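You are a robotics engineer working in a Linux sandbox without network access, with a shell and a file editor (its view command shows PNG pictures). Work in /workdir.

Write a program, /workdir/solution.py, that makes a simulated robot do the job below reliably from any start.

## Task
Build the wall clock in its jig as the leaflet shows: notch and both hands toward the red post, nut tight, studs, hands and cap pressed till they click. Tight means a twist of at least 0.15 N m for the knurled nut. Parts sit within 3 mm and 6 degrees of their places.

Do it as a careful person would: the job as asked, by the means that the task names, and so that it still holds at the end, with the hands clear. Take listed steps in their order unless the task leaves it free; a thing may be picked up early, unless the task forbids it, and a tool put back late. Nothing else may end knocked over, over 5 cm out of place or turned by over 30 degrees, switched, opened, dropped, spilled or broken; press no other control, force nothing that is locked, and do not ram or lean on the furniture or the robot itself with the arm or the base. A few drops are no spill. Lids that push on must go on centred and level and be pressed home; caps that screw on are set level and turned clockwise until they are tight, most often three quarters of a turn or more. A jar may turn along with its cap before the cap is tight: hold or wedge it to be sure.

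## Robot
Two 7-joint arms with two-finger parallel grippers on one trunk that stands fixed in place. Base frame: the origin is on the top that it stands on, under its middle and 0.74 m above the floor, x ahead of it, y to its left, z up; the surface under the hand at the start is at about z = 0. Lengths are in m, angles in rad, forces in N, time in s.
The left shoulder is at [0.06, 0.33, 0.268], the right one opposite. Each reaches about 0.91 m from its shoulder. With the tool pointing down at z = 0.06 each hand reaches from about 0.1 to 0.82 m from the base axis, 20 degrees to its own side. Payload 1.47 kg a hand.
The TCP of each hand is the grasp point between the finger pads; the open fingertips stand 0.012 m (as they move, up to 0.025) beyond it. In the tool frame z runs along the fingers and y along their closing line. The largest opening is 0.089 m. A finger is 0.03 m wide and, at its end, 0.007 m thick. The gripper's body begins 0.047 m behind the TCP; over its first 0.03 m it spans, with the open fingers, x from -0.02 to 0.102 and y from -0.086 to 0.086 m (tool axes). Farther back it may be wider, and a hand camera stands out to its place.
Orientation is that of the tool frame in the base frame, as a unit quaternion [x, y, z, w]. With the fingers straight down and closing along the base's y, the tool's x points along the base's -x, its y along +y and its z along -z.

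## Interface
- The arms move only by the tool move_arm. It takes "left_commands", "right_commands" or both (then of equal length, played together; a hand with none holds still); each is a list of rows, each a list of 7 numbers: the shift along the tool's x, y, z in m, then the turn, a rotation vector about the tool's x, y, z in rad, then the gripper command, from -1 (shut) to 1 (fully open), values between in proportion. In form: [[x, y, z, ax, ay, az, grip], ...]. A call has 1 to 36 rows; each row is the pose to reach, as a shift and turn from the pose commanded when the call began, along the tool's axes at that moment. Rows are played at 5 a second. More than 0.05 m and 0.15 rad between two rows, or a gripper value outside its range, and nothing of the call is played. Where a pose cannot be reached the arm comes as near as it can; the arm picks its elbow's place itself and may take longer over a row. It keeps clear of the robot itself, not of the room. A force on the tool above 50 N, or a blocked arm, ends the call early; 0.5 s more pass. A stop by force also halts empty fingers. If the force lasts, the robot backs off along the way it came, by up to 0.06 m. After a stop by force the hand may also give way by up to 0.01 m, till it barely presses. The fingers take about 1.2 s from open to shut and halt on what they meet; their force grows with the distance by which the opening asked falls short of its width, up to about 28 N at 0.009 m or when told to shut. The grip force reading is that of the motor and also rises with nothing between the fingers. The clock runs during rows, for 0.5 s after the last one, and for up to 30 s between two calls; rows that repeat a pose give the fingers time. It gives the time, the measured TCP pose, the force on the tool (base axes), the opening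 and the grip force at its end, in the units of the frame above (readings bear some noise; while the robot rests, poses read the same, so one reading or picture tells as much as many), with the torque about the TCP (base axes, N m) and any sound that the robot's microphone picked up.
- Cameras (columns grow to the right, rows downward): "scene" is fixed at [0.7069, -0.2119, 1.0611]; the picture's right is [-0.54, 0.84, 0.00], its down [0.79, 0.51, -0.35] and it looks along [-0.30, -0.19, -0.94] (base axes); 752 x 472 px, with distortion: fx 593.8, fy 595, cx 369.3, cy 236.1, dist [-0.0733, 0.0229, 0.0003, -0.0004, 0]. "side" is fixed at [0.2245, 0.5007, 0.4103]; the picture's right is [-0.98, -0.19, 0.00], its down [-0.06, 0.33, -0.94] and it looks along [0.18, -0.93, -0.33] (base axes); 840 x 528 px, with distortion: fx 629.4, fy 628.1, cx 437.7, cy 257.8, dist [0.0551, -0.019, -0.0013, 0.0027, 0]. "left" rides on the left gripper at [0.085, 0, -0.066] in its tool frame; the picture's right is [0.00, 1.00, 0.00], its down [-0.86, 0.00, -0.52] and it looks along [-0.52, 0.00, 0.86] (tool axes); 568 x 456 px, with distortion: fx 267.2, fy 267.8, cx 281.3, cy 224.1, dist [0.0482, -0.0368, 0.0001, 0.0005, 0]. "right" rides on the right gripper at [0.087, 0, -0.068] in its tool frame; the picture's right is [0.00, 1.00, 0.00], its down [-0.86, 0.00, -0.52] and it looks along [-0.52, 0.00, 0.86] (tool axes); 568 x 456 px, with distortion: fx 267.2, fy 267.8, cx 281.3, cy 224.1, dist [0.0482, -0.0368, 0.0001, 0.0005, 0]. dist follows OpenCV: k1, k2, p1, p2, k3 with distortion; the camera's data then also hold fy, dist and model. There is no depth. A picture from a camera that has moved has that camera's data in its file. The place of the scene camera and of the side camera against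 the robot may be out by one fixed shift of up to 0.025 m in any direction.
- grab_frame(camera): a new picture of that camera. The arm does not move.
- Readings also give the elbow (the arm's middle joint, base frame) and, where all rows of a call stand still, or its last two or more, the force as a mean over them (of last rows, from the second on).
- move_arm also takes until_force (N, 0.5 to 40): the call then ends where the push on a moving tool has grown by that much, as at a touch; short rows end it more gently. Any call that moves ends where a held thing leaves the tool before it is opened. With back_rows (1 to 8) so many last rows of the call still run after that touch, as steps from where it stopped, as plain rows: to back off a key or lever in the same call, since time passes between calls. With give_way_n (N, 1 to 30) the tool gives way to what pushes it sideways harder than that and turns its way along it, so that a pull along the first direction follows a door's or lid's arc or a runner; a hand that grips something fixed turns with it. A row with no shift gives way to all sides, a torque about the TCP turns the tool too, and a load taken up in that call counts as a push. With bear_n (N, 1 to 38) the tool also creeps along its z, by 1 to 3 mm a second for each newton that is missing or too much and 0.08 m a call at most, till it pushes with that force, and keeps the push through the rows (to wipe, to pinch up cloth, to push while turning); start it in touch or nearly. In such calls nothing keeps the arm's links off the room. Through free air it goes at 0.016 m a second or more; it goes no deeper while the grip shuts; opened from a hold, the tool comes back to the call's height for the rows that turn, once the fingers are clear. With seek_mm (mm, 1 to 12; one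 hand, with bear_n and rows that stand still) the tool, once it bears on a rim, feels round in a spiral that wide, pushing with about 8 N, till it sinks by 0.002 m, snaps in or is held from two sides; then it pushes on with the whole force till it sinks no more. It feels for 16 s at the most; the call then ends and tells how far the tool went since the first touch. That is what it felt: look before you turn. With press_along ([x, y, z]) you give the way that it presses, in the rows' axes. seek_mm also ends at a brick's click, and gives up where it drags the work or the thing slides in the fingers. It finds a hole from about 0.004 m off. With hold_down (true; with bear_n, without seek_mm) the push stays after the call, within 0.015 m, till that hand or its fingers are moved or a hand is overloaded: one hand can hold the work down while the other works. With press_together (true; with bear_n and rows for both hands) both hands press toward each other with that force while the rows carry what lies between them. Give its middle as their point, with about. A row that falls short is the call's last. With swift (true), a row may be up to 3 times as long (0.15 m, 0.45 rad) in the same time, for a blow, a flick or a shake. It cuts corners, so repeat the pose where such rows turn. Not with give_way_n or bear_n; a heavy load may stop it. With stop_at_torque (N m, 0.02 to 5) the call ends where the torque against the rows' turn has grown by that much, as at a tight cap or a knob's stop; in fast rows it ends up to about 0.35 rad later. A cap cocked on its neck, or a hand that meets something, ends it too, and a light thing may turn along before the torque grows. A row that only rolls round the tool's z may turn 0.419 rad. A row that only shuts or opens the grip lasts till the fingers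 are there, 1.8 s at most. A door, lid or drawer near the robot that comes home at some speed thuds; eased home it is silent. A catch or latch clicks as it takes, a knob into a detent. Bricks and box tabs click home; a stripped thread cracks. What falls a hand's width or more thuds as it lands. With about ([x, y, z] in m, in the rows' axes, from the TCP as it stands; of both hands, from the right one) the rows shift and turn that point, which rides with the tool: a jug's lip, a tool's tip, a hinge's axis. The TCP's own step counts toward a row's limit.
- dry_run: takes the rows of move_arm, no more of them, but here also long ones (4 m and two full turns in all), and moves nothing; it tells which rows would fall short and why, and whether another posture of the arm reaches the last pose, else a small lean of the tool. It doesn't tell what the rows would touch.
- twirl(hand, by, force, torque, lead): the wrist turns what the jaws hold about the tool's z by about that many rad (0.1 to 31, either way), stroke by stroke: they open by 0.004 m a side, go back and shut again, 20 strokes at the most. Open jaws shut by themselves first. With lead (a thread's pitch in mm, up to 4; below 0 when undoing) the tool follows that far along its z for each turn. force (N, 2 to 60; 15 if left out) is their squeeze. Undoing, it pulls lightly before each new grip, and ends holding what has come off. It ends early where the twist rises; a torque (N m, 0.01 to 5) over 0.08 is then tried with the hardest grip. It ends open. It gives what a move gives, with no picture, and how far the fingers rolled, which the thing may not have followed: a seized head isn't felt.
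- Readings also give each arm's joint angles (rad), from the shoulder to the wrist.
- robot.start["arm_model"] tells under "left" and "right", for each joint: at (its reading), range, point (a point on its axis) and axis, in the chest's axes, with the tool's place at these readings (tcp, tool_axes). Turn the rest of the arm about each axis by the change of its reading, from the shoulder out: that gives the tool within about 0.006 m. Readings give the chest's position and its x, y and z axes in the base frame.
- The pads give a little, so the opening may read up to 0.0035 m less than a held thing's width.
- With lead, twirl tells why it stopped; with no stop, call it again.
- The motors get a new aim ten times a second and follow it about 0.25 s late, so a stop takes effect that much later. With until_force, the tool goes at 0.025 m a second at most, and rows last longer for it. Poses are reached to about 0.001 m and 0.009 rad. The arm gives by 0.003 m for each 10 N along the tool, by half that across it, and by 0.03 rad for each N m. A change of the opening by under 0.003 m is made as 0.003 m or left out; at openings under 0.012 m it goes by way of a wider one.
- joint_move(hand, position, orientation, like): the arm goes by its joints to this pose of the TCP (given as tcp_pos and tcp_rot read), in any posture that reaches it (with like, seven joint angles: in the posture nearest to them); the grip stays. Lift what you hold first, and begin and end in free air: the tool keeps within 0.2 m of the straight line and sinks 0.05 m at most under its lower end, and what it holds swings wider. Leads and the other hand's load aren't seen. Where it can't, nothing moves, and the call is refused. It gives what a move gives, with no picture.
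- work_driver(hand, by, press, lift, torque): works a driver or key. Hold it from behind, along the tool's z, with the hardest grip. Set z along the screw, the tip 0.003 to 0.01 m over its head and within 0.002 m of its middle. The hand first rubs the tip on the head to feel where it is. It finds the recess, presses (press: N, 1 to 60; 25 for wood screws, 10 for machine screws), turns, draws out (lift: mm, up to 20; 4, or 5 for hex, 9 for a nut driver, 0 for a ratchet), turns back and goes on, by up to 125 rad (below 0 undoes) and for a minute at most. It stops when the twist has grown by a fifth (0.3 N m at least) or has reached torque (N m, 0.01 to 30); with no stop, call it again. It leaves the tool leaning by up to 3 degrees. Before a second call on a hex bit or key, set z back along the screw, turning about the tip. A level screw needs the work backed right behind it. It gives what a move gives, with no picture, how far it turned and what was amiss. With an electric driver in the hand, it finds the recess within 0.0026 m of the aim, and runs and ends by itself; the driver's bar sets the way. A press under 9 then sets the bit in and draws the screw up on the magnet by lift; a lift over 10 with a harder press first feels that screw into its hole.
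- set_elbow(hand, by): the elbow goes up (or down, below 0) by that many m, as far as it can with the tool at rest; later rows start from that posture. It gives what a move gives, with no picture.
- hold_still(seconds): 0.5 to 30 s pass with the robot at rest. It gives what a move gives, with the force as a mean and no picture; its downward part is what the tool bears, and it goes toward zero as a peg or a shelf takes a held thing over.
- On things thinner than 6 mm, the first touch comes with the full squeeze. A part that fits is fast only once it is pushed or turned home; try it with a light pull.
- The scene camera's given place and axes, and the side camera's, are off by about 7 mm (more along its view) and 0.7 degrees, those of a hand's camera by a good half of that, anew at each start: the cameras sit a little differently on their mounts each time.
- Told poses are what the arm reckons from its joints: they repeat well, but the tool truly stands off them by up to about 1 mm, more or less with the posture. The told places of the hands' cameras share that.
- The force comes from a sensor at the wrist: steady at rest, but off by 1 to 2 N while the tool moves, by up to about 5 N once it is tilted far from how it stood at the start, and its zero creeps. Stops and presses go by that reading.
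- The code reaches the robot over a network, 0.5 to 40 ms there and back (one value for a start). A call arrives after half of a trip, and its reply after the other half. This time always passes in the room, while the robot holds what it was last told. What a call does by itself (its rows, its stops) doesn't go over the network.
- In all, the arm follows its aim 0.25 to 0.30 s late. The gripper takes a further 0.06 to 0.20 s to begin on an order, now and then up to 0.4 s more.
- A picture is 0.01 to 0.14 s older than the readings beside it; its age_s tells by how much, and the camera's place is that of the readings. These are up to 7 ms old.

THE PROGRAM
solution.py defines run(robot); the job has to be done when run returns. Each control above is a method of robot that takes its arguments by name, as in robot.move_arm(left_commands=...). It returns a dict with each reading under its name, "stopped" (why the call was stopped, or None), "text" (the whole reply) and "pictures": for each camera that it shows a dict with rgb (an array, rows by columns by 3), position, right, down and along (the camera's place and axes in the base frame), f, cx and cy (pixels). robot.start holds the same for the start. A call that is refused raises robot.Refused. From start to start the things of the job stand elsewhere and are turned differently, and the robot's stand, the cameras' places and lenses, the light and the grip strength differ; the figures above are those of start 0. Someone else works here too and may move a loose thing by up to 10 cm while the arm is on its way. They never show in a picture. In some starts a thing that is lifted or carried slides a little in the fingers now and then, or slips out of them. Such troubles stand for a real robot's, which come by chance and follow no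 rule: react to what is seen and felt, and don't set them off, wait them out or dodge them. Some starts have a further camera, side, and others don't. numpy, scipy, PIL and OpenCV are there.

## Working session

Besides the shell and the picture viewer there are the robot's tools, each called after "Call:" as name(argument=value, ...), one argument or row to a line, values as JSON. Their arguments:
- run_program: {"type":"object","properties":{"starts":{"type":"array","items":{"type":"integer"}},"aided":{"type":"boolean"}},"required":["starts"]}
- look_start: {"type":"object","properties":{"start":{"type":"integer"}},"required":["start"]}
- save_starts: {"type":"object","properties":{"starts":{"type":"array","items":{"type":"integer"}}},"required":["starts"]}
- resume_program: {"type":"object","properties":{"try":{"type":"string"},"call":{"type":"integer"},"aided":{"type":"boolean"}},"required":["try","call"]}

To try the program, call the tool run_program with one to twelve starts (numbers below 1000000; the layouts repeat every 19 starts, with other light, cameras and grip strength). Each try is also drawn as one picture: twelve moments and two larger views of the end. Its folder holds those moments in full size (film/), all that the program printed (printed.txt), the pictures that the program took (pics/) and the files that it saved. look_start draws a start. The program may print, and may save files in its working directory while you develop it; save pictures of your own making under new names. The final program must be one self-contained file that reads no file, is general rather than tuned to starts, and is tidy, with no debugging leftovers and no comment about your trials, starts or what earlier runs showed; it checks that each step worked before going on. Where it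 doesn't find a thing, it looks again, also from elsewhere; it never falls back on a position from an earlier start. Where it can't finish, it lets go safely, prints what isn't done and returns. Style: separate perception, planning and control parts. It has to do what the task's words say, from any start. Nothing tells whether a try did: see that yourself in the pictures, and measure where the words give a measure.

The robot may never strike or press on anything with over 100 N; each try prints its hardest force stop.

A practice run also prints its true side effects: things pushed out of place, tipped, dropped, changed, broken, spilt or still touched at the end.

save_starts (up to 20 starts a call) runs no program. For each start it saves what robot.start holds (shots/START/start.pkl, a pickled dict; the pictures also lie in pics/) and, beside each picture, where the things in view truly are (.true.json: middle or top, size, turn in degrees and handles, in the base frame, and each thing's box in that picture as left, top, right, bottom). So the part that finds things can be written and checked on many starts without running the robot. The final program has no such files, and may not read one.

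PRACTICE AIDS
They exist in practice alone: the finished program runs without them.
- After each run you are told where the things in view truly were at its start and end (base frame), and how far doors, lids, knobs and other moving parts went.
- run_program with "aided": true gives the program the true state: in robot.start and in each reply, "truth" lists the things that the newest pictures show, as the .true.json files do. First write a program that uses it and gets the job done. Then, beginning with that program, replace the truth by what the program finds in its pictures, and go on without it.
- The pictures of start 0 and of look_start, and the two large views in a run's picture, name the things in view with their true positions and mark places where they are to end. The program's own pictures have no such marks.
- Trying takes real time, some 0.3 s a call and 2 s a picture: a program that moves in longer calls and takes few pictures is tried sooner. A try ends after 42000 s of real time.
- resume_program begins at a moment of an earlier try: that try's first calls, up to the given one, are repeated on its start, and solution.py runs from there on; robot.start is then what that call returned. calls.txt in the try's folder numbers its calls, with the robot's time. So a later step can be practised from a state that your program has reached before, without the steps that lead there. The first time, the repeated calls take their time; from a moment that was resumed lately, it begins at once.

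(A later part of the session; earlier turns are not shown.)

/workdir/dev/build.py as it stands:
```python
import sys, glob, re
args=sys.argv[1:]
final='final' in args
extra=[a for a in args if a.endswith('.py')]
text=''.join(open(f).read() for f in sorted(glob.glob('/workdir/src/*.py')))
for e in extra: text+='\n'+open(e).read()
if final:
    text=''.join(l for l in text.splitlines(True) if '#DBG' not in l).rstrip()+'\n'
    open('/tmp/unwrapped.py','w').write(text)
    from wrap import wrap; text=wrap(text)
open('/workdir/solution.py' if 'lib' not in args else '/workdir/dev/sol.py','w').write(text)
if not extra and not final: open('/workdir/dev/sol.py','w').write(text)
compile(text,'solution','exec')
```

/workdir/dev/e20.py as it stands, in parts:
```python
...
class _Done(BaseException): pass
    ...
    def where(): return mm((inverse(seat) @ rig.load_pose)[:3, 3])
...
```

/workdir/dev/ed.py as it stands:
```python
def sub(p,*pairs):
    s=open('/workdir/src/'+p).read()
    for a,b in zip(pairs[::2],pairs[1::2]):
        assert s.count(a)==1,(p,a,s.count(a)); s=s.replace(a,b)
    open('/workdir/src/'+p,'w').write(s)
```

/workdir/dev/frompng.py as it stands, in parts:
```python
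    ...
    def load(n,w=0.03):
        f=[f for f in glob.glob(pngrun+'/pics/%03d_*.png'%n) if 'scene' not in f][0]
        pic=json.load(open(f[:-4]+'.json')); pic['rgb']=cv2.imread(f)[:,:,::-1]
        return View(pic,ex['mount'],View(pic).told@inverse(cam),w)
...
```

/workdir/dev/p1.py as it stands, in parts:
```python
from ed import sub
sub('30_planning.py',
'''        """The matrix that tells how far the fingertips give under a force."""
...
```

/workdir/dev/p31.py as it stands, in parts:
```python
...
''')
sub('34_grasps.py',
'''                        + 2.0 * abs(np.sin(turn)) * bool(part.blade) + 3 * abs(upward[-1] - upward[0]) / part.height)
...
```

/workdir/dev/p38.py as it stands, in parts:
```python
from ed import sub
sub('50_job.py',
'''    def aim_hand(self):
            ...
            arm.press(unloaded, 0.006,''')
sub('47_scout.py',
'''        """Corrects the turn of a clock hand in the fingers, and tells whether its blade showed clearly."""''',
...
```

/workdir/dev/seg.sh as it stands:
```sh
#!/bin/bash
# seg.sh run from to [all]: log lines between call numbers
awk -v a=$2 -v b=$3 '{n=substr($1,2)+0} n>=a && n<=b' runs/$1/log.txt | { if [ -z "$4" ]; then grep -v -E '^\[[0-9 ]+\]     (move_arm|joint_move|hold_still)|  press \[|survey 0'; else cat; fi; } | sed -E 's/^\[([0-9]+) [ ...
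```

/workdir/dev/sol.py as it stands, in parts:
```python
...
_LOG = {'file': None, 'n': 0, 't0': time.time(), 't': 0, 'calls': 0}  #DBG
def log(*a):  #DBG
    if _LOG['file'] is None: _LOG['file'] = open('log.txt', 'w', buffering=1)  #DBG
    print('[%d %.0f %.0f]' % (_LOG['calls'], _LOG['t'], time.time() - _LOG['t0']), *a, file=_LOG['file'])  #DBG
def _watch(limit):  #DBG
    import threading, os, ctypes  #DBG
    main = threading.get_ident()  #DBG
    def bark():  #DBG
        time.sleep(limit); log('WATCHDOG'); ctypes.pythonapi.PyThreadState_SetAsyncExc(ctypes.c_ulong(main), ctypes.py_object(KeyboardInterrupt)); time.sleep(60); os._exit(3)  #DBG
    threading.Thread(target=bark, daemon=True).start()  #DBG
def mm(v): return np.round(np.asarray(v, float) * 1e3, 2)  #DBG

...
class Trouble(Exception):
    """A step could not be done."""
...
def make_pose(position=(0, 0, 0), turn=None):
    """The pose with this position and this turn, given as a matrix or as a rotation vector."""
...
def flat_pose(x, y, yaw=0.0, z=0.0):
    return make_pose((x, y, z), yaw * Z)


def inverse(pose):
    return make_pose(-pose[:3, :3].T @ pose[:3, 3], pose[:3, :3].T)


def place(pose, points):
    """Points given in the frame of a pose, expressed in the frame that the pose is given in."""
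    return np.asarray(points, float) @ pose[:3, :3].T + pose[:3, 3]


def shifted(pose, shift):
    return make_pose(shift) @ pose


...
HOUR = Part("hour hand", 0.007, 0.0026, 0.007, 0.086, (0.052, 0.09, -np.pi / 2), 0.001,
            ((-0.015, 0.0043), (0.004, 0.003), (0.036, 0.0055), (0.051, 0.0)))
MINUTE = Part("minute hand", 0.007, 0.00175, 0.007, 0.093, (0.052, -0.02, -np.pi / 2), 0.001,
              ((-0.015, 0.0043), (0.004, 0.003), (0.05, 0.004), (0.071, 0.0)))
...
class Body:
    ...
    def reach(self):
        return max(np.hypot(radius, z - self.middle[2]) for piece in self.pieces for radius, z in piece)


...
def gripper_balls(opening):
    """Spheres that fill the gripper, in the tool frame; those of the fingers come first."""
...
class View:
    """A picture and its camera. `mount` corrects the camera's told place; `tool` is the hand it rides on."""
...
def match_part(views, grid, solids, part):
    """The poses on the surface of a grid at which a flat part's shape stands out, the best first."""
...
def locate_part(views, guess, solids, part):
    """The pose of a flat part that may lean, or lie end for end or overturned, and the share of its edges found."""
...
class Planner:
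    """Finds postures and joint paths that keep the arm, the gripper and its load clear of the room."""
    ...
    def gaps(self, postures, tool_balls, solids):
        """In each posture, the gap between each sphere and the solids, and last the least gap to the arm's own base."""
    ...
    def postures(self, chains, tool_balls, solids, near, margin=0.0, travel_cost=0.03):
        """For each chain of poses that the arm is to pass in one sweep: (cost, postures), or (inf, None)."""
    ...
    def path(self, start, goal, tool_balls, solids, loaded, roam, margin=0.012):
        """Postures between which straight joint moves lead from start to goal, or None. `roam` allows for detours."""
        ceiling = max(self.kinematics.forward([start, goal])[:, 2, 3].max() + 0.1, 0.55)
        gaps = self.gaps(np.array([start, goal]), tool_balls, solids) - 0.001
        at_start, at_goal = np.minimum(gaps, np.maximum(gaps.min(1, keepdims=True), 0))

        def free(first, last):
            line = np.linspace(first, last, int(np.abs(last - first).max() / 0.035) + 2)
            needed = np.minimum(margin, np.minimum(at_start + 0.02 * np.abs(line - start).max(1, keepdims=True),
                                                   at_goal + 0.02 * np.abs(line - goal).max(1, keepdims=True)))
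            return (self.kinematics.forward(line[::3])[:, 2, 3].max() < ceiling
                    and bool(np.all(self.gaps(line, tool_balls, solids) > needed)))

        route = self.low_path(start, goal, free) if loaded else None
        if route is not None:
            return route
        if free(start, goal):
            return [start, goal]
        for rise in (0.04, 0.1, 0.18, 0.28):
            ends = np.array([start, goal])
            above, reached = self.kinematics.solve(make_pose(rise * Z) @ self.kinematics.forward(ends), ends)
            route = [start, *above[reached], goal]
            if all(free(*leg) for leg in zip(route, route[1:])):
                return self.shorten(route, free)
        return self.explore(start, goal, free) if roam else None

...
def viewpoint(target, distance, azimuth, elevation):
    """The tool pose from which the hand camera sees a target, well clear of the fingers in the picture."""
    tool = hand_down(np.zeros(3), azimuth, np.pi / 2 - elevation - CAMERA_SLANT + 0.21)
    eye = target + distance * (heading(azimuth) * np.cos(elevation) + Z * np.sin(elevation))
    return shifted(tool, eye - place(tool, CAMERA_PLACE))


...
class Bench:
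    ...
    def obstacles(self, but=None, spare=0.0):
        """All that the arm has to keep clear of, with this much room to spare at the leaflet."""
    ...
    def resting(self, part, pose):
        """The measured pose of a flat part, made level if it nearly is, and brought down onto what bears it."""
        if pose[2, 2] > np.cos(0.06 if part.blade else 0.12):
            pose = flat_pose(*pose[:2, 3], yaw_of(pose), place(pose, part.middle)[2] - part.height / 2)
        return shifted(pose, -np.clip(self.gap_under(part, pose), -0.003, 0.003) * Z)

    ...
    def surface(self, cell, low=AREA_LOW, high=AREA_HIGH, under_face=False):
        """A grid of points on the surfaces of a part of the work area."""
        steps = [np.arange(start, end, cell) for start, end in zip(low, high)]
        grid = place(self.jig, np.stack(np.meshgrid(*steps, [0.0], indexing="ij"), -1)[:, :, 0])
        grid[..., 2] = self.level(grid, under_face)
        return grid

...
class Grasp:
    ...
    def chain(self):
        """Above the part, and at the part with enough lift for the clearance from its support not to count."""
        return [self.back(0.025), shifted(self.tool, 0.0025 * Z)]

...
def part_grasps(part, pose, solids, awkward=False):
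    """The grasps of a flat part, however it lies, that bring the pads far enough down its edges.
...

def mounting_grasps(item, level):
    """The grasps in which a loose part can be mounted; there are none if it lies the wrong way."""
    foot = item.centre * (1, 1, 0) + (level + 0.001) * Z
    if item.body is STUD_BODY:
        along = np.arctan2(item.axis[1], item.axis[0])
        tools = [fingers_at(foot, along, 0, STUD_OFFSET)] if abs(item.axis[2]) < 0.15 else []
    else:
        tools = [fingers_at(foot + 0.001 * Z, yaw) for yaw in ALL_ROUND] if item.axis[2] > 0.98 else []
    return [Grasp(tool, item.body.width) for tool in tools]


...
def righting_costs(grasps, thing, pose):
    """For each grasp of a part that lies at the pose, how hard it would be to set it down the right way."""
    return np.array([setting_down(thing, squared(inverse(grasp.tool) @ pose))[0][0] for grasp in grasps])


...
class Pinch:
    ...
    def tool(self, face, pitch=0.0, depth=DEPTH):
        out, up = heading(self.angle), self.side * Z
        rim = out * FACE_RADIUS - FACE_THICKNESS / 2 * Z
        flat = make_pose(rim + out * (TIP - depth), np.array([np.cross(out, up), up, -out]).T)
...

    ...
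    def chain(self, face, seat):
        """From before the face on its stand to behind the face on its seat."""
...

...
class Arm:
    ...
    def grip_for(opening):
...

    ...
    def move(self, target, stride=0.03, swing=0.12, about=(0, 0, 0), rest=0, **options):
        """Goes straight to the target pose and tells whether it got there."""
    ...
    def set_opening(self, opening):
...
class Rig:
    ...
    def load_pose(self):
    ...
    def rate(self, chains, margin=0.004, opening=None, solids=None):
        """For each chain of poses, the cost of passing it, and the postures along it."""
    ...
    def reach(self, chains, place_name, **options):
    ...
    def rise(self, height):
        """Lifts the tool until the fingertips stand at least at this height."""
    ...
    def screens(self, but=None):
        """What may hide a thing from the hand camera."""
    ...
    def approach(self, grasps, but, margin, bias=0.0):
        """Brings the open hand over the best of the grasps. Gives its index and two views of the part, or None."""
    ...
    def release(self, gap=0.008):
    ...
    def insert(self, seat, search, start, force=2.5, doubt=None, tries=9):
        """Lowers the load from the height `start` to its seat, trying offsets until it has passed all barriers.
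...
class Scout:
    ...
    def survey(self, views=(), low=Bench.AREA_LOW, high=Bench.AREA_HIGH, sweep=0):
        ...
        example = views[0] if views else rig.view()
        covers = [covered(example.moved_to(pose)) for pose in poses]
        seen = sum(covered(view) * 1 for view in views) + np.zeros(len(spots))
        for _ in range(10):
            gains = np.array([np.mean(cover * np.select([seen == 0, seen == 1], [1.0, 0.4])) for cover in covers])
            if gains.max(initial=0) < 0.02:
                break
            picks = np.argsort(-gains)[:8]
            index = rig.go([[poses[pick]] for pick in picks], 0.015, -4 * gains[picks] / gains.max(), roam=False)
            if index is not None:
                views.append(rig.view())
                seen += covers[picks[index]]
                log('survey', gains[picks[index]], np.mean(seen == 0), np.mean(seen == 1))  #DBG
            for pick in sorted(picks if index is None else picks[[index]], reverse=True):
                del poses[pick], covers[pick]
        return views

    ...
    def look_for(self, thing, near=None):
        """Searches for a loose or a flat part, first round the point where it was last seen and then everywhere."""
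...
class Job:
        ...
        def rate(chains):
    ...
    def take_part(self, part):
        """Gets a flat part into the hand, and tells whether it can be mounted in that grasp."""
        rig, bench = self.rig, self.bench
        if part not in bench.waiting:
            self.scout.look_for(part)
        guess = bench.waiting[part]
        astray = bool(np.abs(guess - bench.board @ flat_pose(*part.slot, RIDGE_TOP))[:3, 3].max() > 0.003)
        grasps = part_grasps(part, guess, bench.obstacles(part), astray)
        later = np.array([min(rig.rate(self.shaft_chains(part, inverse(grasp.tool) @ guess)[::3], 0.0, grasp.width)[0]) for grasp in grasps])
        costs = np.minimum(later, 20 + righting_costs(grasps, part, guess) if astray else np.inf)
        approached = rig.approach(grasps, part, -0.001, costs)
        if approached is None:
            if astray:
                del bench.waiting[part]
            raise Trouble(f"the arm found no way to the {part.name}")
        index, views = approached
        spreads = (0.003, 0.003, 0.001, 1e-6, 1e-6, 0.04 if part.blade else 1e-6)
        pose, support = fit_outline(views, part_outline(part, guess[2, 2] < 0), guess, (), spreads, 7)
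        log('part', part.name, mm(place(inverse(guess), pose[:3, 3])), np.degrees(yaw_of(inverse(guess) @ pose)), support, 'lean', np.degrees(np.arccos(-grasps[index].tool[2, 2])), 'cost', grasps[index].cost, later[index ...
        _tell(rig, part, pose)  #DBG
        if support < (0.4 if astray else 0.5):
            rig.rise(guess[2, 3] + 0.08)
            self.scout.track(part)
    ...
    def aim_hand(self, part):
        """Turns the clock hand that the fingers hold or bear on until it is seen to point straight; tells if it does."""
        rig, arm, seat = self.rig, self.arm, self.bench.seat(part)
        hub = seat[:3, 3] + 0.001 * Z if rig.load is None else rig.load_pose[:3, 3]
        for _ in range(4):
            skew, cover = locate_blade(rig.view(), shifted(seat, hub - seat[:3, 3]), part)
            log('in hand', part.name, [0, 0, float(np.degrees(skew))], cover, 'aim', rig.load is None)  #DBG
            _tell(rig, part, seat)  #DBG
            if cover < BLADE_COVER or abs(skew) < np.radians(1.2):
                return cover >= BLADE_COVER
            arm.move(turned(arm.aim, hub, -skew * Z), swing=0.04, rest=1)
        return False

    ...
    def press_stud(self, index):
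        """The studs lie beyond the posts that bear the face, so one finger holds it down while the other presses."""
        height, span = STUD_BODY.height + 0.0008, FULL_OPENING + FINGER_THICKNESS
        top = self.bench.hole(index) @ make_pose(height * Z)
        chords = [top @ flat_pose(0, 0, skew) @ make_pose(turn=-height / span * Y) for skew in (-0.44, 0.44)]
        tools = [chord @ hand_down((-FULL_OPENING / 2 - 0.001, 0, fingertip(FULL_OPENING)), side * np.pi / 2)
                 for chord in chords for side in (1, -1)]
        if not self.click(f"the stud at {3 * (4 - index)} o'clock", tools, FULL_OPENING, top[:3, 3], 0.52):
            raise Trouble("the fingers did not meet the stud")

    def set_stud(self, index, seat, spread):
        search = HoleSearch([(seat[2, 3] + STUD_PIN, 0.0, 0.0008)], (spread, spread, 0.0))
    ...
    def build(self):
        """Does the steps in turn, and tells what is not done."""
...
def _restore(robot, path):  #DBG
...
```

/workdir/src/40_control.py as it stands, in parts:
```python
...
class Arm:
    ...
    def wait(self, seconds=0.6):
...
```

```bash
cd /workdir && cat dev/ed.py && cat > dev/p39.py <<'EOF'
from ed import sub
sub('30_planning.py',
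"""        at_start, at_goal = np.minimum(gaps, np.maximum(gaps.min(1, keepdims=True), 0))
""",
"""        at_start, at_goal = np.minimum(gaps, np.maximum(gaps.min(1, keepdims=True), 0))
        on_links = np.arange(gaps.shape[1]) < len(self.kinematics.link_balls)
        margins = np.where(on_links, np.clip(gaps.min(0), 0, margin), margin)
""",
"""            needed = np.minimum(margin, np.minimum(at_start + 0.02 * np.abs(line - start).max(1, keepdims=True),
                                                   at_goal + 0.02 * np.abs(line - goal).max(1, keepdims=True)))
""",
"""            needed = np.minimum(margins, np.minimum(at_start + 0.02 * np.abs(line - start).max(1, keepdims=True),
                                                    at_goal + 0.02 * np.abs(line - goal).max(1, keepdims=True)))
""")
sub('47_scout.py', "-4 * gains[picks] / gains.max(), roam=False)", "-4 * gains[picks] / gains.max(), roam=len(views) < 2)")
sub('34_grasps.py',
"""def mounting_grasps(item, level):""",
'''def blade_grasps(part, pose, solids):
    """The grasps of a clock hand at the widest part of its blade; they serve to get it out of a tight spot."""
    x, half_width = part.blade[-2]
    return part_grasps(replace(part, radius=half_width, height=0.002, tips=-0.002, grips=(x,)), pose, solids, True)


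def mounting_grasps(item, level):''')
sub('50_job.py',
"""        costs = np.minimum(later, 20 + righting_costs(grasps, part, guess) if astray else np.inf)
        approached = rig.approach(grasps, part, -0.001, costs)
        if approached is None:
            if astray:
                del bench.waiting[part]
""",
"""        if astray and part in (HOUR, MINUTE):
            grasps += [replace(grasp, cost=grasp.cost + 10) for grasp in blade_grasps(part, guess, bench.obstacles(part))]
            later = np.pad(later, (0, len(grasps) - len(later)), constant_values=np.inf)
        costs = np.minimum(later, 20 + righting_costs(grasps, part, guess) if astray else np.inf)
        approached = rig.approach(grasps, part, -0.001, costs)
        if approached is None:
            if astray:
                self.scout.look_for(part, bench.waiting.pop(part)[:3, 3])
""",
'''        """Turns the clock hand that the fingers hold or bear on until it is seen to point straight; tells if it does."""''',
'''        """Turns the clock hand that the fingers hold or bear on straight, by sight, and tells whether it is."""''',
"""            raise Trouble("the fingers did not meet the stud")
""",
"""            raise Trouble("the fingers did not meet the stud")
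        self.arm.set_opening(0.03)
""")
EOF
cd dev && python3 p39.py && cd .. && python3 dev/build.py lib && cat dev/e36.py | head -40 && cat > dev/t87.py <<'EOF'
import sys, glob, pickle, time, numpy as np
sys.path.insert(0,'dev')
import sol; from sol import *
sol.log=lambda *a:print(*a)
np.set_printoptions(precision=3,suppress=True)
class R: pass
job=sol._restore(R(),'runs/059_start254/state_14.pk'); b=job.bench; rig=job.rig
def V(f):
    d=pickle.load(open(f,'rb')); return View(d['pic'],d['mount'],d['tool'],d['w'])
del b.waiting[MINUTE]; part=MINUTE
for pair in (('0971','0974'),('1022','1025'),('1073','1076'),('1124','1127'),('1227','1230')):
    views=[V('runs/059_start254/%s_enter_part.pkl'%n) for n in pair]
    solids = rig.screens(b.board) + [item.ball for item in b.loose]
    corner=np.array([.07,-.1])-.06
    closer = match_part(views, b.surface(0.001, corner, corner + 0.12, True), solids, part)
    pose, support = locate_part(views, closer[0], rig.screens(), part)
    g=b.resting(part,pose); J=inverse(b.jig)
    print('hub',mm(place(J,g[:3,3])),'tip',mm(place(J@g,(.071,0,0))),support)
    t=time.time()
    for name,gr in (('hub',part_grasps(part,g,b.obstacles(part),True)),('blade',blade_grasps(part,g,b.obstacles(part)))):
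        c=np.array([x.cost+rig.rate([x.chain()],-0.001,x.width+x.gap,b.obstacles(part))[0][0] for x in gr])
        if len(gr): c=c+righting_costs(gr,part,g)
        print(name,len(gr),np.isfinite(c).sum(),[(round(c[i],1),round(np.degrees(np.arccos(-gr[i].tool[2,2]))),gr[i].gap,gr[i].spare) for i in np.argsort(c)[:4]],round(time.time()-t,1))
EOF
python3 dev/t87.py
```

```text
def sub(p,*pairs):
    s=open('/workdir/src/'+p).read()
    for a,b in zip(pairs[::2],pairs[1::2]):
        assert s.count(a)==1,(p,a,s.count(a)); s=s.replace(a,b)
    open('/workdir/src/'+p,'w').write(s)
RESUME='/workdir/runs/056_start228/state_13.pk'
def run(robot):
    _watch(5000)
    try:
        job=_restore(robot,RESUME); rig,arm,b=job.rig,job.arm,job.bench; part=HOUR
        job.lay_on(part)
        for k,off in enumerate((8,-8,4,-4)):
            e=job.check_on_shaft(part); job.turn_on_shaft(part,e-np.radians(off))
            rig.rise(SHAFT_TIP+.015); top=b.shaft[:3,3]+(part.seat+part.height+.001)*Z
            tools=[hand_down(top+fingertip(.008)*Z,yaw_of(b.shaft)+np.pi*(k in (1,2)))]
            def aim():
                arm.shift(-.001*Z); log('AIMED',job.aim_hand(part))
            Arm.HARDEST_PRESS=10; log('TRIAL',k,off)
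            rig.press_home(tools,.008,top,0,aim)
        Arm.HARDEST_PRESS=45; log('TRIAL real')
        job.mount_hand(HOUR); job.mount_hand(MINUTE); log('FAULTS',job.faults); job.stand_clear()
    except BaseException: log(traceback.format_exc()); print('EXC')
match [0.79 0.75 0.38 0.17 0.17]
fits [0.68, 0.73]
hub [ 44.76 -92.9    8.87] tip [ 105.24 -125.36   27.01] 0.7305194805194806
hub 0 0 [] 1.9
blade 4 4 [(np.float64(12.4), 0, 0.005, None), (np.float64(13.8), 52, 0.012, 0.0), (np.float64(14.5), 0, 0.005, None), (np.float64(16.2), 66, 0.012, 0.0)] 2.1
match [0.78 0.41 0.29 0.18 0.18]
fits [0.56, 0.81]
hub [ 45.32 -92.99   8.89] tip [ 105.56 -125.92   27.  ] 0.814935064935065
hub 0 0 [] 2.0
blade 4 4 [(np.float64(12.5), 0, 0.005, None), (np.float64(13.2), 52, 0.012, 0.0), (np.float64(14.6), 0, 0.005, None), (np.float64(16.2), 66, 0.012, 0.0)] 2.2
match [0.78 0.41 0.18 0.18 0.12]
fits [0.65, 0.69]
hub [ 44.55 -92.3    8.59] tip [ 105.   -125.7    25.06] 0.6948051948051948
hub 0 0 [] 1.9
blade 4 4 [(np.float64(12.4), 0, 0.005, None), (np.float64(13.9), 52, 0.012, 0.0), (np.float64(14.5), 0, 0.005, None), (np.float64(16.6), 66, 0.012, 0.0)] 2.1
match [0.65 0.43 0.35 0.21 0.21]
fits [0.78, 0.89]
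hub [ 45.64 -92.55   9.12] tip [ 105.57 -124.5    29.84] 0.8937007874015748
hub 0 0 [] 1.9
blade 3 3 [(np.float64(12.6), 0, 0.012, 0.0), (np.float64(13.5), 52, 0.012, 0.0), (np.float64(14.7), 0, 0.012, 0.0)] 2.0
match [0.69 0.63 0.41 0.4  0.19]
fits [0.75, 0.89]
hub [ 45.09 -92.99   9.14] tip [ 105.13 -125.74   28.23] 0.8865979381443299
hub 0 0 [] 2.0
blade 3 3 [(np.float64(13.1), 52, 0.012, 0.0), (np.float64(13.3), 0, 0.005, 0.0), (np.float64(15.4), 0, 0.005, 0.0)] 2.1
```

```bash
cd /workdir && cat >> dev/t85.py <<'EOF'
p=Planner(k); balls=gripper_balls(.03)
for az in np.arange(8)*np.pi/4:
    pose=viewpoint(place(b.jig,(.012,.012,.068)),.19,az,1.2)
    (c,q),=p.postures([[pose]],balls,S,d['q'],.008)
    print(round(az,2),c,None if q is None else (lambda r:r and len(r))(p.path(d['q'],q[0],balls,S,False,False)))
EOF
python3 dev/t85.py | tail -8; cat > dev/e37.py <<'EOF'
RESUME='/workdir/runs/059_start254/state_14.pk'
def run(robot):
    _watch(5000)
    try:
        job=_restore(robot,RESUME); rig,arm,b=job.rig,job.arm,job.bench
        arm.wait(.5); arm.aim=arm.pose; arm.asked_opening=.03; _LOG['calls']=955
        del b.waiting[MINUTE]; job.due=MINUTE
        job.scout.look_for(MINUTE,place(b.jig,(.033,-.058,.11)))
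        for s in job.build(): log('NOT DONE',s)
    except BaseException: log(traceback.format_exc()); print('EXC')
EOF
sed -n 1,110p src/40_control.py; grep -n "^95[0-6]\b" runs/059_start254/calls.txt | cut -c1-200; python3 dev/build.py dev/e37.py
```

```text
0.0 0.3927868671950092 2
0.79 0.4101193980107293 2
1.57 0.42981198748228616 2
2.36 0.4626029230859051 2
3.14 1.7315116128402783 2
3.93 0.33521294537309115 2
4.71 0.36207166503490973 2
5.5 0.3768803459709015 2
# ======================================================================================================================
# Control
# ======================================================================================================================

class Arm:
    """Moves one arm and keeps its latest readings."""

    HARDEST_PRESS = 45

    def __init__(self, robot, side):
        self.robot, self.side = robot, side
        self.reply = robot.start
        self.kinematics = Kinematics(robot.start, side)
        self.planner = Planner(self.kinematics)
        self.aim = self.pose
        self.grip = self.grip_for(self.opening)
        self.snaps = 0  # how many have been heard
        self.lost_load = False

    @property
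    def pose(self):
        return make_pose(self.reading("tcp_pos"), Rotation.from_quat(self.reading("tcp_rot")).as_matrix())

    @property
    def posture(self):
        return self.reading("joint angles")

    @property
    def opening(self):
        return float(self.reading("gripper_width"))

    @property
    def asked_opening(self):
        return (self.grip + 1) / 2 * FULL_OPENING

    @property
    def wrench(self):
        return np.r_[self.reading("wrist_force"), self.reading("wrist_torque")]

    def reading(self, name):
        return np.array(self.reply[f"{self.side}_{name}"], float)

    @staticmethod
    def grip_for(opening):
        return float(np.clip(2 * opening / FULL_OPENING - 1, -1, 1))

    def call(self, control, aim, **arguments):
        """Runs a control and keeps track of the commanded pose, from which the next rows count."""
        _LOG['calls'] += 1  #DBG
        self.reply = getattr(self.robot, control)(**arguments)
        _LOG['t'] = self.reply['t']  #DBG
        self.snaps += "snap" in str(self.reply.get("heard"))
        self.lost_load |= "left the tool" in str(self.reply["stopped"])
        miss = np.eye(4) if aim is None else inverse(aim) @ self.pose
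        off_course = np.linalg.norm(miss[:3, 3]) > 0.0016 or np.linalg.norm(turn_of(miss)) > 0.02
        self.aim = self.pose if aim is None or off_course else aim
        log('   ', control, {k: v for k, v in arguments.items() if 'commands' not in k and k not in ('position', 'orientation', 'like', 'hand')} or '', 'p', mm(self.pose[:3, 3]), 'OFF %s %.3f' % (mm(miss[:3, 3]), np.linalg.norm(turn_of(miss))) if off_course else '', 'F', self.wrench[:3], 'w', mm(self.opening), ' | '.join(l for l in self.reply['text'].split('\n') if not l.startswith(('t:', 'left_', 'right_', 'chest')) and 'joints allow' not in l))  #DBG
        if 'hook' in _LOG: _LOG['hook'](self)  #DBG
        return self.reply

    def rows(self, poses):
        steps = inverse(self.aim) @ np.array(poses)
        return {f"{self.side}_commands": [[*map(float, step[:3, 3]), *map(float, turn_of(step)), self.grip] for step in steps]}

    def play(self, poses, **options):
        """Passes the poses, one a row."""
        return self.call("move_arm", poses[-1], **self.rows(poses), **options)

    def can_pass(self, poses):
        """Whether the robot itself expects to get through these poses from where it stands."""
        _LOG['calls'] += 1  #DBG
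        text = self.robot.dry_run(**self.rows(poses))["text"]
        if "would fall short" in text: log('DRY', text[text.find('would fall'):][:200])  #DBG
        return "would fall short" not in text

    def line(self, target, stride=0.03, swing=0.12, about=(0, 0, 0)):
        """Poses that lead from the commanded pose to the target while the tool's point `about` goes straight."""
        start, end = self.aim @ make_pose(about), target @ make_pose(about)
        step = inverse(start) @ end
        shift, turn = step[:3, 3], turn_of(step)
        count = int(np.ceil(max(np.linalg.norm(shift) / stride, np.linalg.norm(turn) / swing, 1)))
        count = max(min(count, 34), int(np.linalg.norm(shift) / 0.04) + 1, int(np.linalg.norm(turn) / 0.13) + 1)
        return [start @ make_pose(shift * share, turn * share) @ make_pose(-np.array(about))
                for share in np.arange(1, count + 1) / count]

    def move(self, target, stride=0.03, swing=0.12, about=(0, 0, 0), rest=0, **options):
        """Goes straight to the target pose and tells whether it got there."""
        poses = self.line(target, stride, swing, about)
        reply = self.play(poses + poses[-1:] * rest, **options)
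        return not reply["stopped"] and np.linalg.norm(self.pose[:3, 3] - target[:3, 3]) < 0.003

    def shift(self, shift, **options):
        return self.move(shifted(self.aim, shift), **options)

    def settle(self, target, away, tolerance=0.00025, about=(0, 0, 0)):
        """Comes up to the target from `away` again and again until the tool's point `about` lands squarely on it."""
        axis, wanted = unit(away), place(target, about)
        aim = target
        for attempt in range(8):
            self.play(self.line(shifted(aim, away)) + [aim, aim])
            miss = place(self.pose, about) - wanted
            across = miss - axis * (miss @ axis)
            if np.linalg.norm(across) < tolerance * (1 + attempt / 6) or self.lost_load:
                break
            aim = shifted(aim, -across * (0.8 if np.linalg.norm(across) > 0.0006 else 0.35))

    def touch(self, shift, force=3.0, stride=0.001):
        """Feels along the shift and tells whether it met something."""
        target = shifted(self.aim, shift)
        start = self.aim
950:950 1494.3 s hold_still
951:951 1494.3 s grab_frame
952:952 1495.4 s joint_move
953:953 1496.4 s hold_still
954:954 1496.4 s grab_frame
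955:955 1498.4 s joint_move
956:956 1499.4 s hold_still
```

Call:
resume_program(
  try="059_start254",
  call=950,
)

```text
start 254: the program ran to its end; ended at 1495 s after 1 calls; force stops 0; side effects: none; picture: runs/060_start254/film.png
truly, at the start (base frame, m): steel hanger middle [0.205, 0.104, 0.023], turned 135.0 degrees; rubber washer middle [0.335, 0.232, 0.024], turned -135.0 degrees; poured clock face middle [0.505, 0.538, 0.043], turned -166.0 degrees; brass washer middle [0.298, 0.196, 0.023], turned -135.0 degrees; knurled nut middle [0.26, -0.014, 0.005], turned -105.0 degrees; hour stud middle [0.131, 0.217, 0.006], turned 160.0 degrees; hour stud middle [0.372, 0.307, 0.016], turned -104.0 degrees; hour stud middle [0.072, 0.043, 0.006], turned -67.0 degrees; hour stud middle [0.069, 0.088, 0.006], turned -66.0 degrees; short hour hand middle [0.357, 0.173, 0.026], turned 135.0 degrees; long minute hand middle [0.271, 0.089, 0.026], turned 135.0 degrees; white cap middle [0.28, 0.349, 0.006], turned -16.0 degrees; leaflet middle [0.613, 0.092, 0.133], turned -141.0 degrees; clock movement middle [0.428, 0.322, 0.075], turned -135.0 degrees; parts board middle [0.268, 0.158, 0.011], turned -135.0 degrees
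truly, at the end (base frame, m): steel hanger middle [0.443, 0.307, 0.062], turned -135.0 degrees; rubber washer middle [0.427, 0.322, 0.064], turned -109.0 degrees; poured clock face middle [0.428, 0.321, 0.068], turned -135.0 degrees; brass washer middle [0.428, 0.322, 0.072], turned -106.0 degrees; knurled nut middle [0.428, 0.321, 0.078], turned -82.0 degrees; hour stud middle [0.485, 0.265, 0.074], turned 91.0 degrees; hour stud middle [0.484, 0.378, 0.074], turned 87.0 degrees; hour stud middle [0.372, 0.264, 0.074], turned 95.0 degrees; hour stud middle [0.371, 0.378, 0.075], turned 46.0 degrees; short hour hand middle [0.44, 0.31, 0.089], turned -134.0 degrees; long minute hand middle [0.418, 0.26, 0.074], turned 50.0 degrees; white cap middle [0.28, 0.349, 0.006], turned -16.0 degrees; clock movement middle [0.428, 0.321, 0.075], turned -135.0 degrees; drying stand middle [0.505, 0.537, 0.02], turned -166.0 degrees; parts board middle [0.268, 0.158, 0.011], turned -135.0 degrees; leaflet middle [0.613, 0.092, 0.133], turned -141.0 degrees
EXC
```

```bash
cd /workdir; cat runs/060_start254/log.txt | cut -c1-250 | tail -20; sed -n 110,190p src/40_control.py
```

```text
[936 1495 2062]     hold_still {'seconds': 0.5} p [428.  320.6 169.4] OFF [27.59  0.93  0.87] 0.767 F [ 0.6  0.1 -1.4] w 30.1 
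[936 1495 2062] Traceback (most recent call last):
  File "solution.py", line 3415, in run
    arm.wait(.5); arm.aim=arm.pose; arm.asked_opening=.03; _LOG['calls']=955
                                    ^^^^^^^^^^^^^^^^^
AttributeError: property 'asked_opening' of 'Arm' object has no setter

        start = self.aim
        touched = bool(self.play(self.line(target, stride), until_force=force)["stopped"])
        if touched:
            way = unit(shift)
            self.aim = shifted(start, way * ((self.pose[:3, 3] - start[:3, 3]) @ way))
        return touched

    def press(self, unloaded, depth, off_centre=0.0):
        """Bears down from a touch, step by step and without sideways load, until something snaps; then eases off.

        With `off_centre` the push is shared between the open fingers so that it acts that far along the tool's y."""
        start, snaps, load = self.aim, self.snaps, np.zeros(6)
        compliance = self.kinematics.compliance(self.posture)
        lever, hinge = start[:3, :3] @ (0, off_centre, fingertip(self.opening)), start[:3, 0]
        for _ in range(20):
            push = min(4.0, self.HARDEST_PRESS + 1 - load[2]) * Z - load[:3] * (0.7, 0.7, 0)
            imbalance = (load[3:] - np.cross(lever, load[:3])) @ hinge if off_centre else 0.0
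            give = compliance @ np.r_[push, np.cross(lever, push) - imbalance * hinge]
            aim = shifted(turned(self.aim, self.aim[:3, 3], -give[3:]), -give[:3])
            reply = self.play([aim] * 3)
            load = self.wrench - unloaded
            log('  press', load, mm(self.pose[:3, 3] - start[:3, 3]), self.snaps > snaps, 'at', mm((load[3:] - np.cross(lever, load[:3])) @ hinge / max(load[2], 1)), 'turn', np.degrees(turn_of(inverse(start) @ self.pose)).round(2))  #DBG
            if reply["stopped"]:
                break
            self.aim = aim
            if self.snaps > snaps or load[2] > self.HARDEST_PRESS or start[2, 3] - self.pose[2, 3] > depth:
                break
        self.move(start, stride=0.005, swing=0.01)

    def seek(self):
        """Lets the tool feel round for a hole on whose rim its load stands."""
        self.play([self.aim] * 3, bear_n=5, seek_mm=3, press_along=[*map(float, -self.aim[2, :3])])
        self.aim = self.pose

    def set_opening(self, opening):
        self.grip = self.grip_for(opening)
        self.play([self.aim])

    def wait(self, seconds=0.6):
        self.call("hold_still", self.aim, seconds=seconds)

    def follow(self, route, target):
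        """Passes the postures of a route by joint moves and ends at the target pose; a refused leg is halved."""
        stops = []
        for first, last in zip(route, route[1:]):
            ends = self.kinematics.forward(np.linspace(first, last, 5))[:, :3, 3]
            length = np.linalg.norm(np.diff(ends, axis=0), axis=1).sum()
            sag = min(ends[0, 2], ends[-1, 2]) - ends[:, 2].min()
            count = int(max(length / 0.4, np.abs(last - first)[:6].max() / 1.3, min(sag / 0.02, 2))) + 1
            stops += list(np.linspace(first, last, count + 1)[1:])
        for _ in range(len(stops) + 30):
            pose = self.kinematics.forward(stops[0])[0] if len(stops) > 1 else target
            try:
                self.call("joint_move", pose, hand=self.side, position=[*map(float, pose[:3, 3])],
                          orientation=[*map(float, Rotation.from_matrix(pose[:3, :3]).as_quat())],
                          like=[*map(float, stops[0])])
            except self.robot.Refused:
                log('refused', traceback.format_exc(0), self.posture, stops[0])  #DBG
                if np.abs(stops[0] - self.posture).max() < 0.15:
                    return False
                stops.insert(0, (stops[0] + self.posture) / 2)
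                continue
            stray = np.abs(self.posture - stops.pop(0)).max()
            if stray > 0.25: log('POSTURE differs', stray, self.posture)  #DBG
            if self.reply["stopped"] or (stops and stray > 0.6):
                return False
            if not stops:
                return True
        return False

    def picture(self, camera=None):
        camera = camera or self.side
        _LOG['calls'] += 1  #DBG
        self.grabbed = self.robot.grab_frame(camera=camera)  #DBG
        return self.grabbed["pictures"][camera]  #DBG
        return self.robot.grab_frame(camera=camera)["pictures"][camera]
```

```bash
cd /workdir && cat > dev/e37.py <<'EOF'
RESUME='/workdir/runs/059_start254/state_14.pk'
def run(robot):
    _watch(5000)
    try:
        job=_restore(robot,RESUME); rig,arm,b=job.rig,job.arm,job.bench
        arm.wait(.5); arm.aim=arm.pose; arm.grip=arm.grip_for(.03); _LOG['calls']=955
        del b.waiting[MINUTE]; job.due=MINUTE
        job.scout.look_for(MINUTE,place(b.jig,(.033,-.058,.11)))
        # own placing: hub under the face's rim, blade over the board's corner
        log('TRIAL take', job.take_part(MINUTE))
        rig.rise(.13)
        flip=rig.load_pose[2,2]<0
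        goal=b.jig@flat_pose(.045,-.093,np.arctan2(-.033,.06),.025)@make_pose(turn=np.pi*flip*X)
        tool=goal@inverse(rig.load.held)
        out=shifted(tool,place(b.jig,(.02,-.035,0))-b.jig[:3,3])
        rig.reach([[shifted(out,.09*Z)]],'spot')
        arm.move(shifted(out,.005*Z),until_force=3); arm.move(tool,until_force=2)
        rig.release(.004); arm.move(shifted(out,.02*Z),until_force=4); rig.rise(.13)
        job.scout.look_for(MINUTE,goal[:3,3])
        plain=part_grasps; n=[0]
        def only_blade(part,*a):
            n[0]+=1
            return [] if n[0]==1 else plain(part,*a)
        globals()['part_grasps']=only_blade
        for s in job.build(): log('NOT DONE',s)
    except BaseException: log(traceback.format_exc()); print('EXC')
EOF
python3 dev/build.py dev/e37.py; rm -rf runs/060_start254
```

```text
(no output)
```

Call:
resume_program(
  try="059_start254",
  call=950,
)

```text
start 254: the program ran to its end; ended at 1591 s after 82 calls; force stops 0; side effects: none; picture: runs/061_start254/film.png
truly, at the start (base frame, m): steel hanger middle [0.205, 0.104, 0.023], turned 135.0 degrees; rubber washer middle [0.335, 0.232, 0.024], turned -135.0 degrees; poured clock face middle [0.505, 0.538, 0.043], turned -166.0 degrees; brass washer middle [0.298, 0.196, 0.023], turned -135.0 degrees; knurled nut middle [0.26, -0.014, 0.005], turned -105.0 degrees; hour stud middle [0.131, 0.217, 0.006], turned 160.0 degrees; hour stud middle [0.372, 0.307, 0.016], turned -104.0 degrees; hour stud middle [0.072, 0.043, 0.006], turned -67.0 degrees; hour stud middle [0.069, 0.088, 0.006], turned -66.0 degrees; short hour hand middle [0.357, 0.173, 0.026], turned 135.0 degrees; long minute hand middle [0.271, 0.089, 0.026], turned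 135.0 degrees; white cap middle [0.28, 0.349, 0.006], turned -16.0 degrees; leaflet middle [0.613, 0.092, 0.133], turned -141.0 degrees; clock movement middle [0.428, 0.322, 0.075], turned -135.0 degrees; parts board middle [0.268, 0.158, 0.011], turned -135.0 degrees
truly, at the end (base frame, m): poured clock face middle [0.427, 0.322, 0.068], turned -135.0 degrees; knurled nut middle [0.428, 0.322, 0.078], turned -83.0 degrees; hour stud middle [0.484, 0.265, 0.074], turned 90.0 degrees; hour stud middle [0.485, 0.378, 0.074], turned 86.0 degrees; hour stud middle [0.371, 0.266, 0.074], turned 94.0 degrees; hour stud middle [0.371, 0.379, 0.075], turned 59.0 degrees; short hour hand middle [0.439, 0.31, 0.089], turned -135.0 degrees; long minute hand middle [0.393, 0.162, 0.016], turned -39.0 degrees; white cap middle [0.28, 0.349, 0.006], turned -16.0 degrees; parts board middle [0.268, 0.158, 0.011], turned -135.0 degrees; clock movement middle [0.428, 0.322, 0.075], turned -136.0 degrees; leaflet middle [0.613, 0.092, 0.133], turned -141.0 degrees; drying stand middle [0.505, 0.537, 0.02], turned -166.0 degrees
EXC
```

```bash
cd /workdir && W=200 bash dev/seg.sh 061_start254 900 1100 all | grep -v "no path\|hold_still" | head -130; tail -12 runs/061_start254/log.txt | cut -c1-200
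```

```text
958 joint_move p [398. 283.9 215.4] F [ 0.5 0. -1.2] w 30.1 
960 survey 0.831 0.168 0.831
961 joint_move p [428.7 276.9 215. ] F [ 0.6 0. -1.2] w 30.1 
963 survey 0.364 0.097 0.168
964 joint_move p [386.6 250. 215.2] F [ 0.6 0. -1.3] w 30.1 
966 survey 0.088 0.061 0.070
967 joint_move p [426. 257.5 215.7] F [ 0.7 -0.2 -1.3] w 30.1 
969 survey 0.028 0.061 0.0
969 match [0.8 0.15 0.15]
970 joint_move p [445.3 274.2 168. ] F [ 0.5 -0.2 -1.1] w 30.1 
973 joint_move p [420.2 290.1 168.9] F [ 0.7 -0.3 -1.2] w 30.1 
975 match [0.91 0.36 0.21 0.17 0.17]
975 fits [0.88, 0.92]
975 stray minute hand [ 10.75 -53.13 79.08] [ 0.005 0.104 -0.994] 0.915 0.9 -0.6
976 move_arm p [420.4 290.1 168.8] F [ 0.8 -0.3 -1.1] w 25.9 
976 sighting ways 6
977 joint_move p [568. 330.5 249.6] F [ 0.5 -0.3 -1.3] w 25.9 
978 joint_move p [426.5 252. 185.9] F [ 0.5 -0.3 -1.3] w 25.9 
982 move_arm {'until_force': 6} p [394.8 278.6 127.7] F [ 0.8 -0.4 -1.1] w 25.9 
984 part minute hand [ 0.7 -0.98 -0.13] -0.298 0.844 lean 34.377 cost 1.952 inf
985 move_arm p [396.1 279.2 117.8] F [ 0.6 -0.3 -1.3] w 25.9 
986 move_arm {'until_force': 4} p [396.2 279.1 102.5] F [ 0.8 -0.3 -1.3] w 25.9 
986 take: touched False short -0.38
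987 move_arm p [396.2 279.1 102.4] F [ 0.8 -0.4 -1.3] w 14.1 
988 held [ 9.88 -0.41 20.56] 14.1
989 move_arm p [396.3 278.7 138.6] F [ 0.7 -0.5 -1. ] w 14.1 
990 move_arm p [396. 279. 152.8] F [ 0.7 -0.3 -1.5] w 14.1 
990 TRIAL take False
991 move_arm p [395.5 279.1 159. ] F [ 0.5 -0.3 -1.4] w 14.1 
992 joint_move p [381.7 189.4 137.3] F [ 0.6 0. -1.3] w 14.1 
993 move_arm {'until_force': 3} p [382. 190.1 78.8] OFF [-16.09 0.53 -21.08] 0.005 F [ 1.4 -1.2 1.2] w 14.1 stopped in row 3 (left hand): touch
994 move_arm {'until_force': 2} p [382. 190. 78.8] OFF [-46.39 -20.4 -3.73] 0.005 F [ 0.7 -0.5 -0.3] w 14.1 stopped in row 1 (left hand): touch
995 move_arm p [381.9 190. 78.9] F [ 1.1 -1.1 0.5] w 17.9 
996 move_arm {'until_force': 4} p [381.8 190.3 78.4] OFF [-6.4 0.4 -9.11] 0.009 F [ 0.7 -0.6 1.6] w 17.9 stopped in row 1 (left hand): touch
997 move_arm p [381.7 190.7 159. ] F [ 0.9 -0.3 -1.4] w 17.9 
1000 joint_move p [585.3 307.8 243.3] F [ 0.5 0. -1.7] w 17.9 
1001 joint_move p [404.8 249.8 215.4] F [ 0.7 -0.2 -1.4] w 17.9 
1003 survey 0.845 0.154 0.845
1004 joint_move p [374.8 244. 215.5] F [ 0.6 -0.3 -1.2] w 17.9 
1006 survey 0.412 0.030 0.247
1007 joint_move p [370.6 216.5 215.6] F [ 0.6 -0.1 -1.3] w 17.9 
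1009 survey 0.105 0.020 0.020
1009 match [0.47 0.15 0.15]
1010 joint_move p [359.3 156.9 96.6] F [ 0.5 -0.4 -1.1] w 17.9 
1013 joint_move p [374.3 184.1 96.4] F [ 0.8 -0.1 -1.5] w 17.9 
1015 match [0.48 0.18 0.14 0.14 0.14]
1015 fits [0.34, 0.33]
1015 stray minute hand [ 58.85 -144.12 -0.52] [-0.104 0.043 0.993] 0.34 0.2 -7.0
1015 standing [0.57 0.51 0.56 0.51]
1018 joint_move p [426.5 204.4 175.8] F [ 0.5 -0.1 -1.4] w 17.9 
1020 survey 0.824 0.175 0.824
1021 joint_move p [356.8 210.8 175.7] F [ 0.7 -0.2 -1.1] w 17.9 
1023 survey 0.404 0.010 0.391
1024 joint_move p [396.7 191.7 175.8] F [ 0.7 -0.2 -1. ] w 17.9 
1026 survey 0.134 0.0 0.092
1027 joint_move p [360.6 243.2 175.8] F [ 0.9 -0.3 -1.3] w 17.9 
1029 survey 0.032 0.0 0.010
1029 match [0.39 0.26 0.13]
1030 joint_move p [410.9 130.9 96.9] F [ 0.5 0.3 -1.6] w 17.9 
1033 joint_move p [379.6 131.7 96.9] F [ 1. -0.2 -1.4] w 17.9 
1035 match [0.53 0.28 0.15 0.15 0.15]
1035 fits [0.39, 0.41]
1035 stray minute hand [ 50.48 -144.13 8.83] [ 0.209 0.057 -0.976] 0.409 0.2 -6.89
1035 standing [0.71 0.63 0.79 0.64]
1036 move_arm p [379.8 131.7 96.9] F [ 0.9 -0.1 -1.3] w 0.0 
1036 NO WAY 2 0
1036 RAISED the arm found no way to the minute hand
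1036 Traceback (most recent call last):
    self.enter_part(views, grid, thing)
    ~~~~~~~~~~~~~~~^^^^^^^^^^^^^^^^^^^^
  File "solution.py", line 2555, in enter_part
    self.rig.topple(part, pose)
    ~~~~~~~~~~~~~~~^^^^^^^^^^^^
  File "solution.py", line 2355, in topple
    start, end = ways[self.reach([[shifted(way[0], 0.04 * Z), *way] for way in ways], f"the {part.name}", margin=0.001)]
                      ~~~~~~~~~~^^^^^^^^^^^^^^^^^^^^^^^^^^^^^^^^^^^^^^^^^^^^^^^^^^^^^^^^^^^^^^^^^^^^^^^^^^^^^^^^^^^^^^^
  File "solution.py", line 2197, in reach
    raise Trouble(f"the arm found no way to {place_name}")
<run_path>.Trouble: the arm found no way to the minute hand
```

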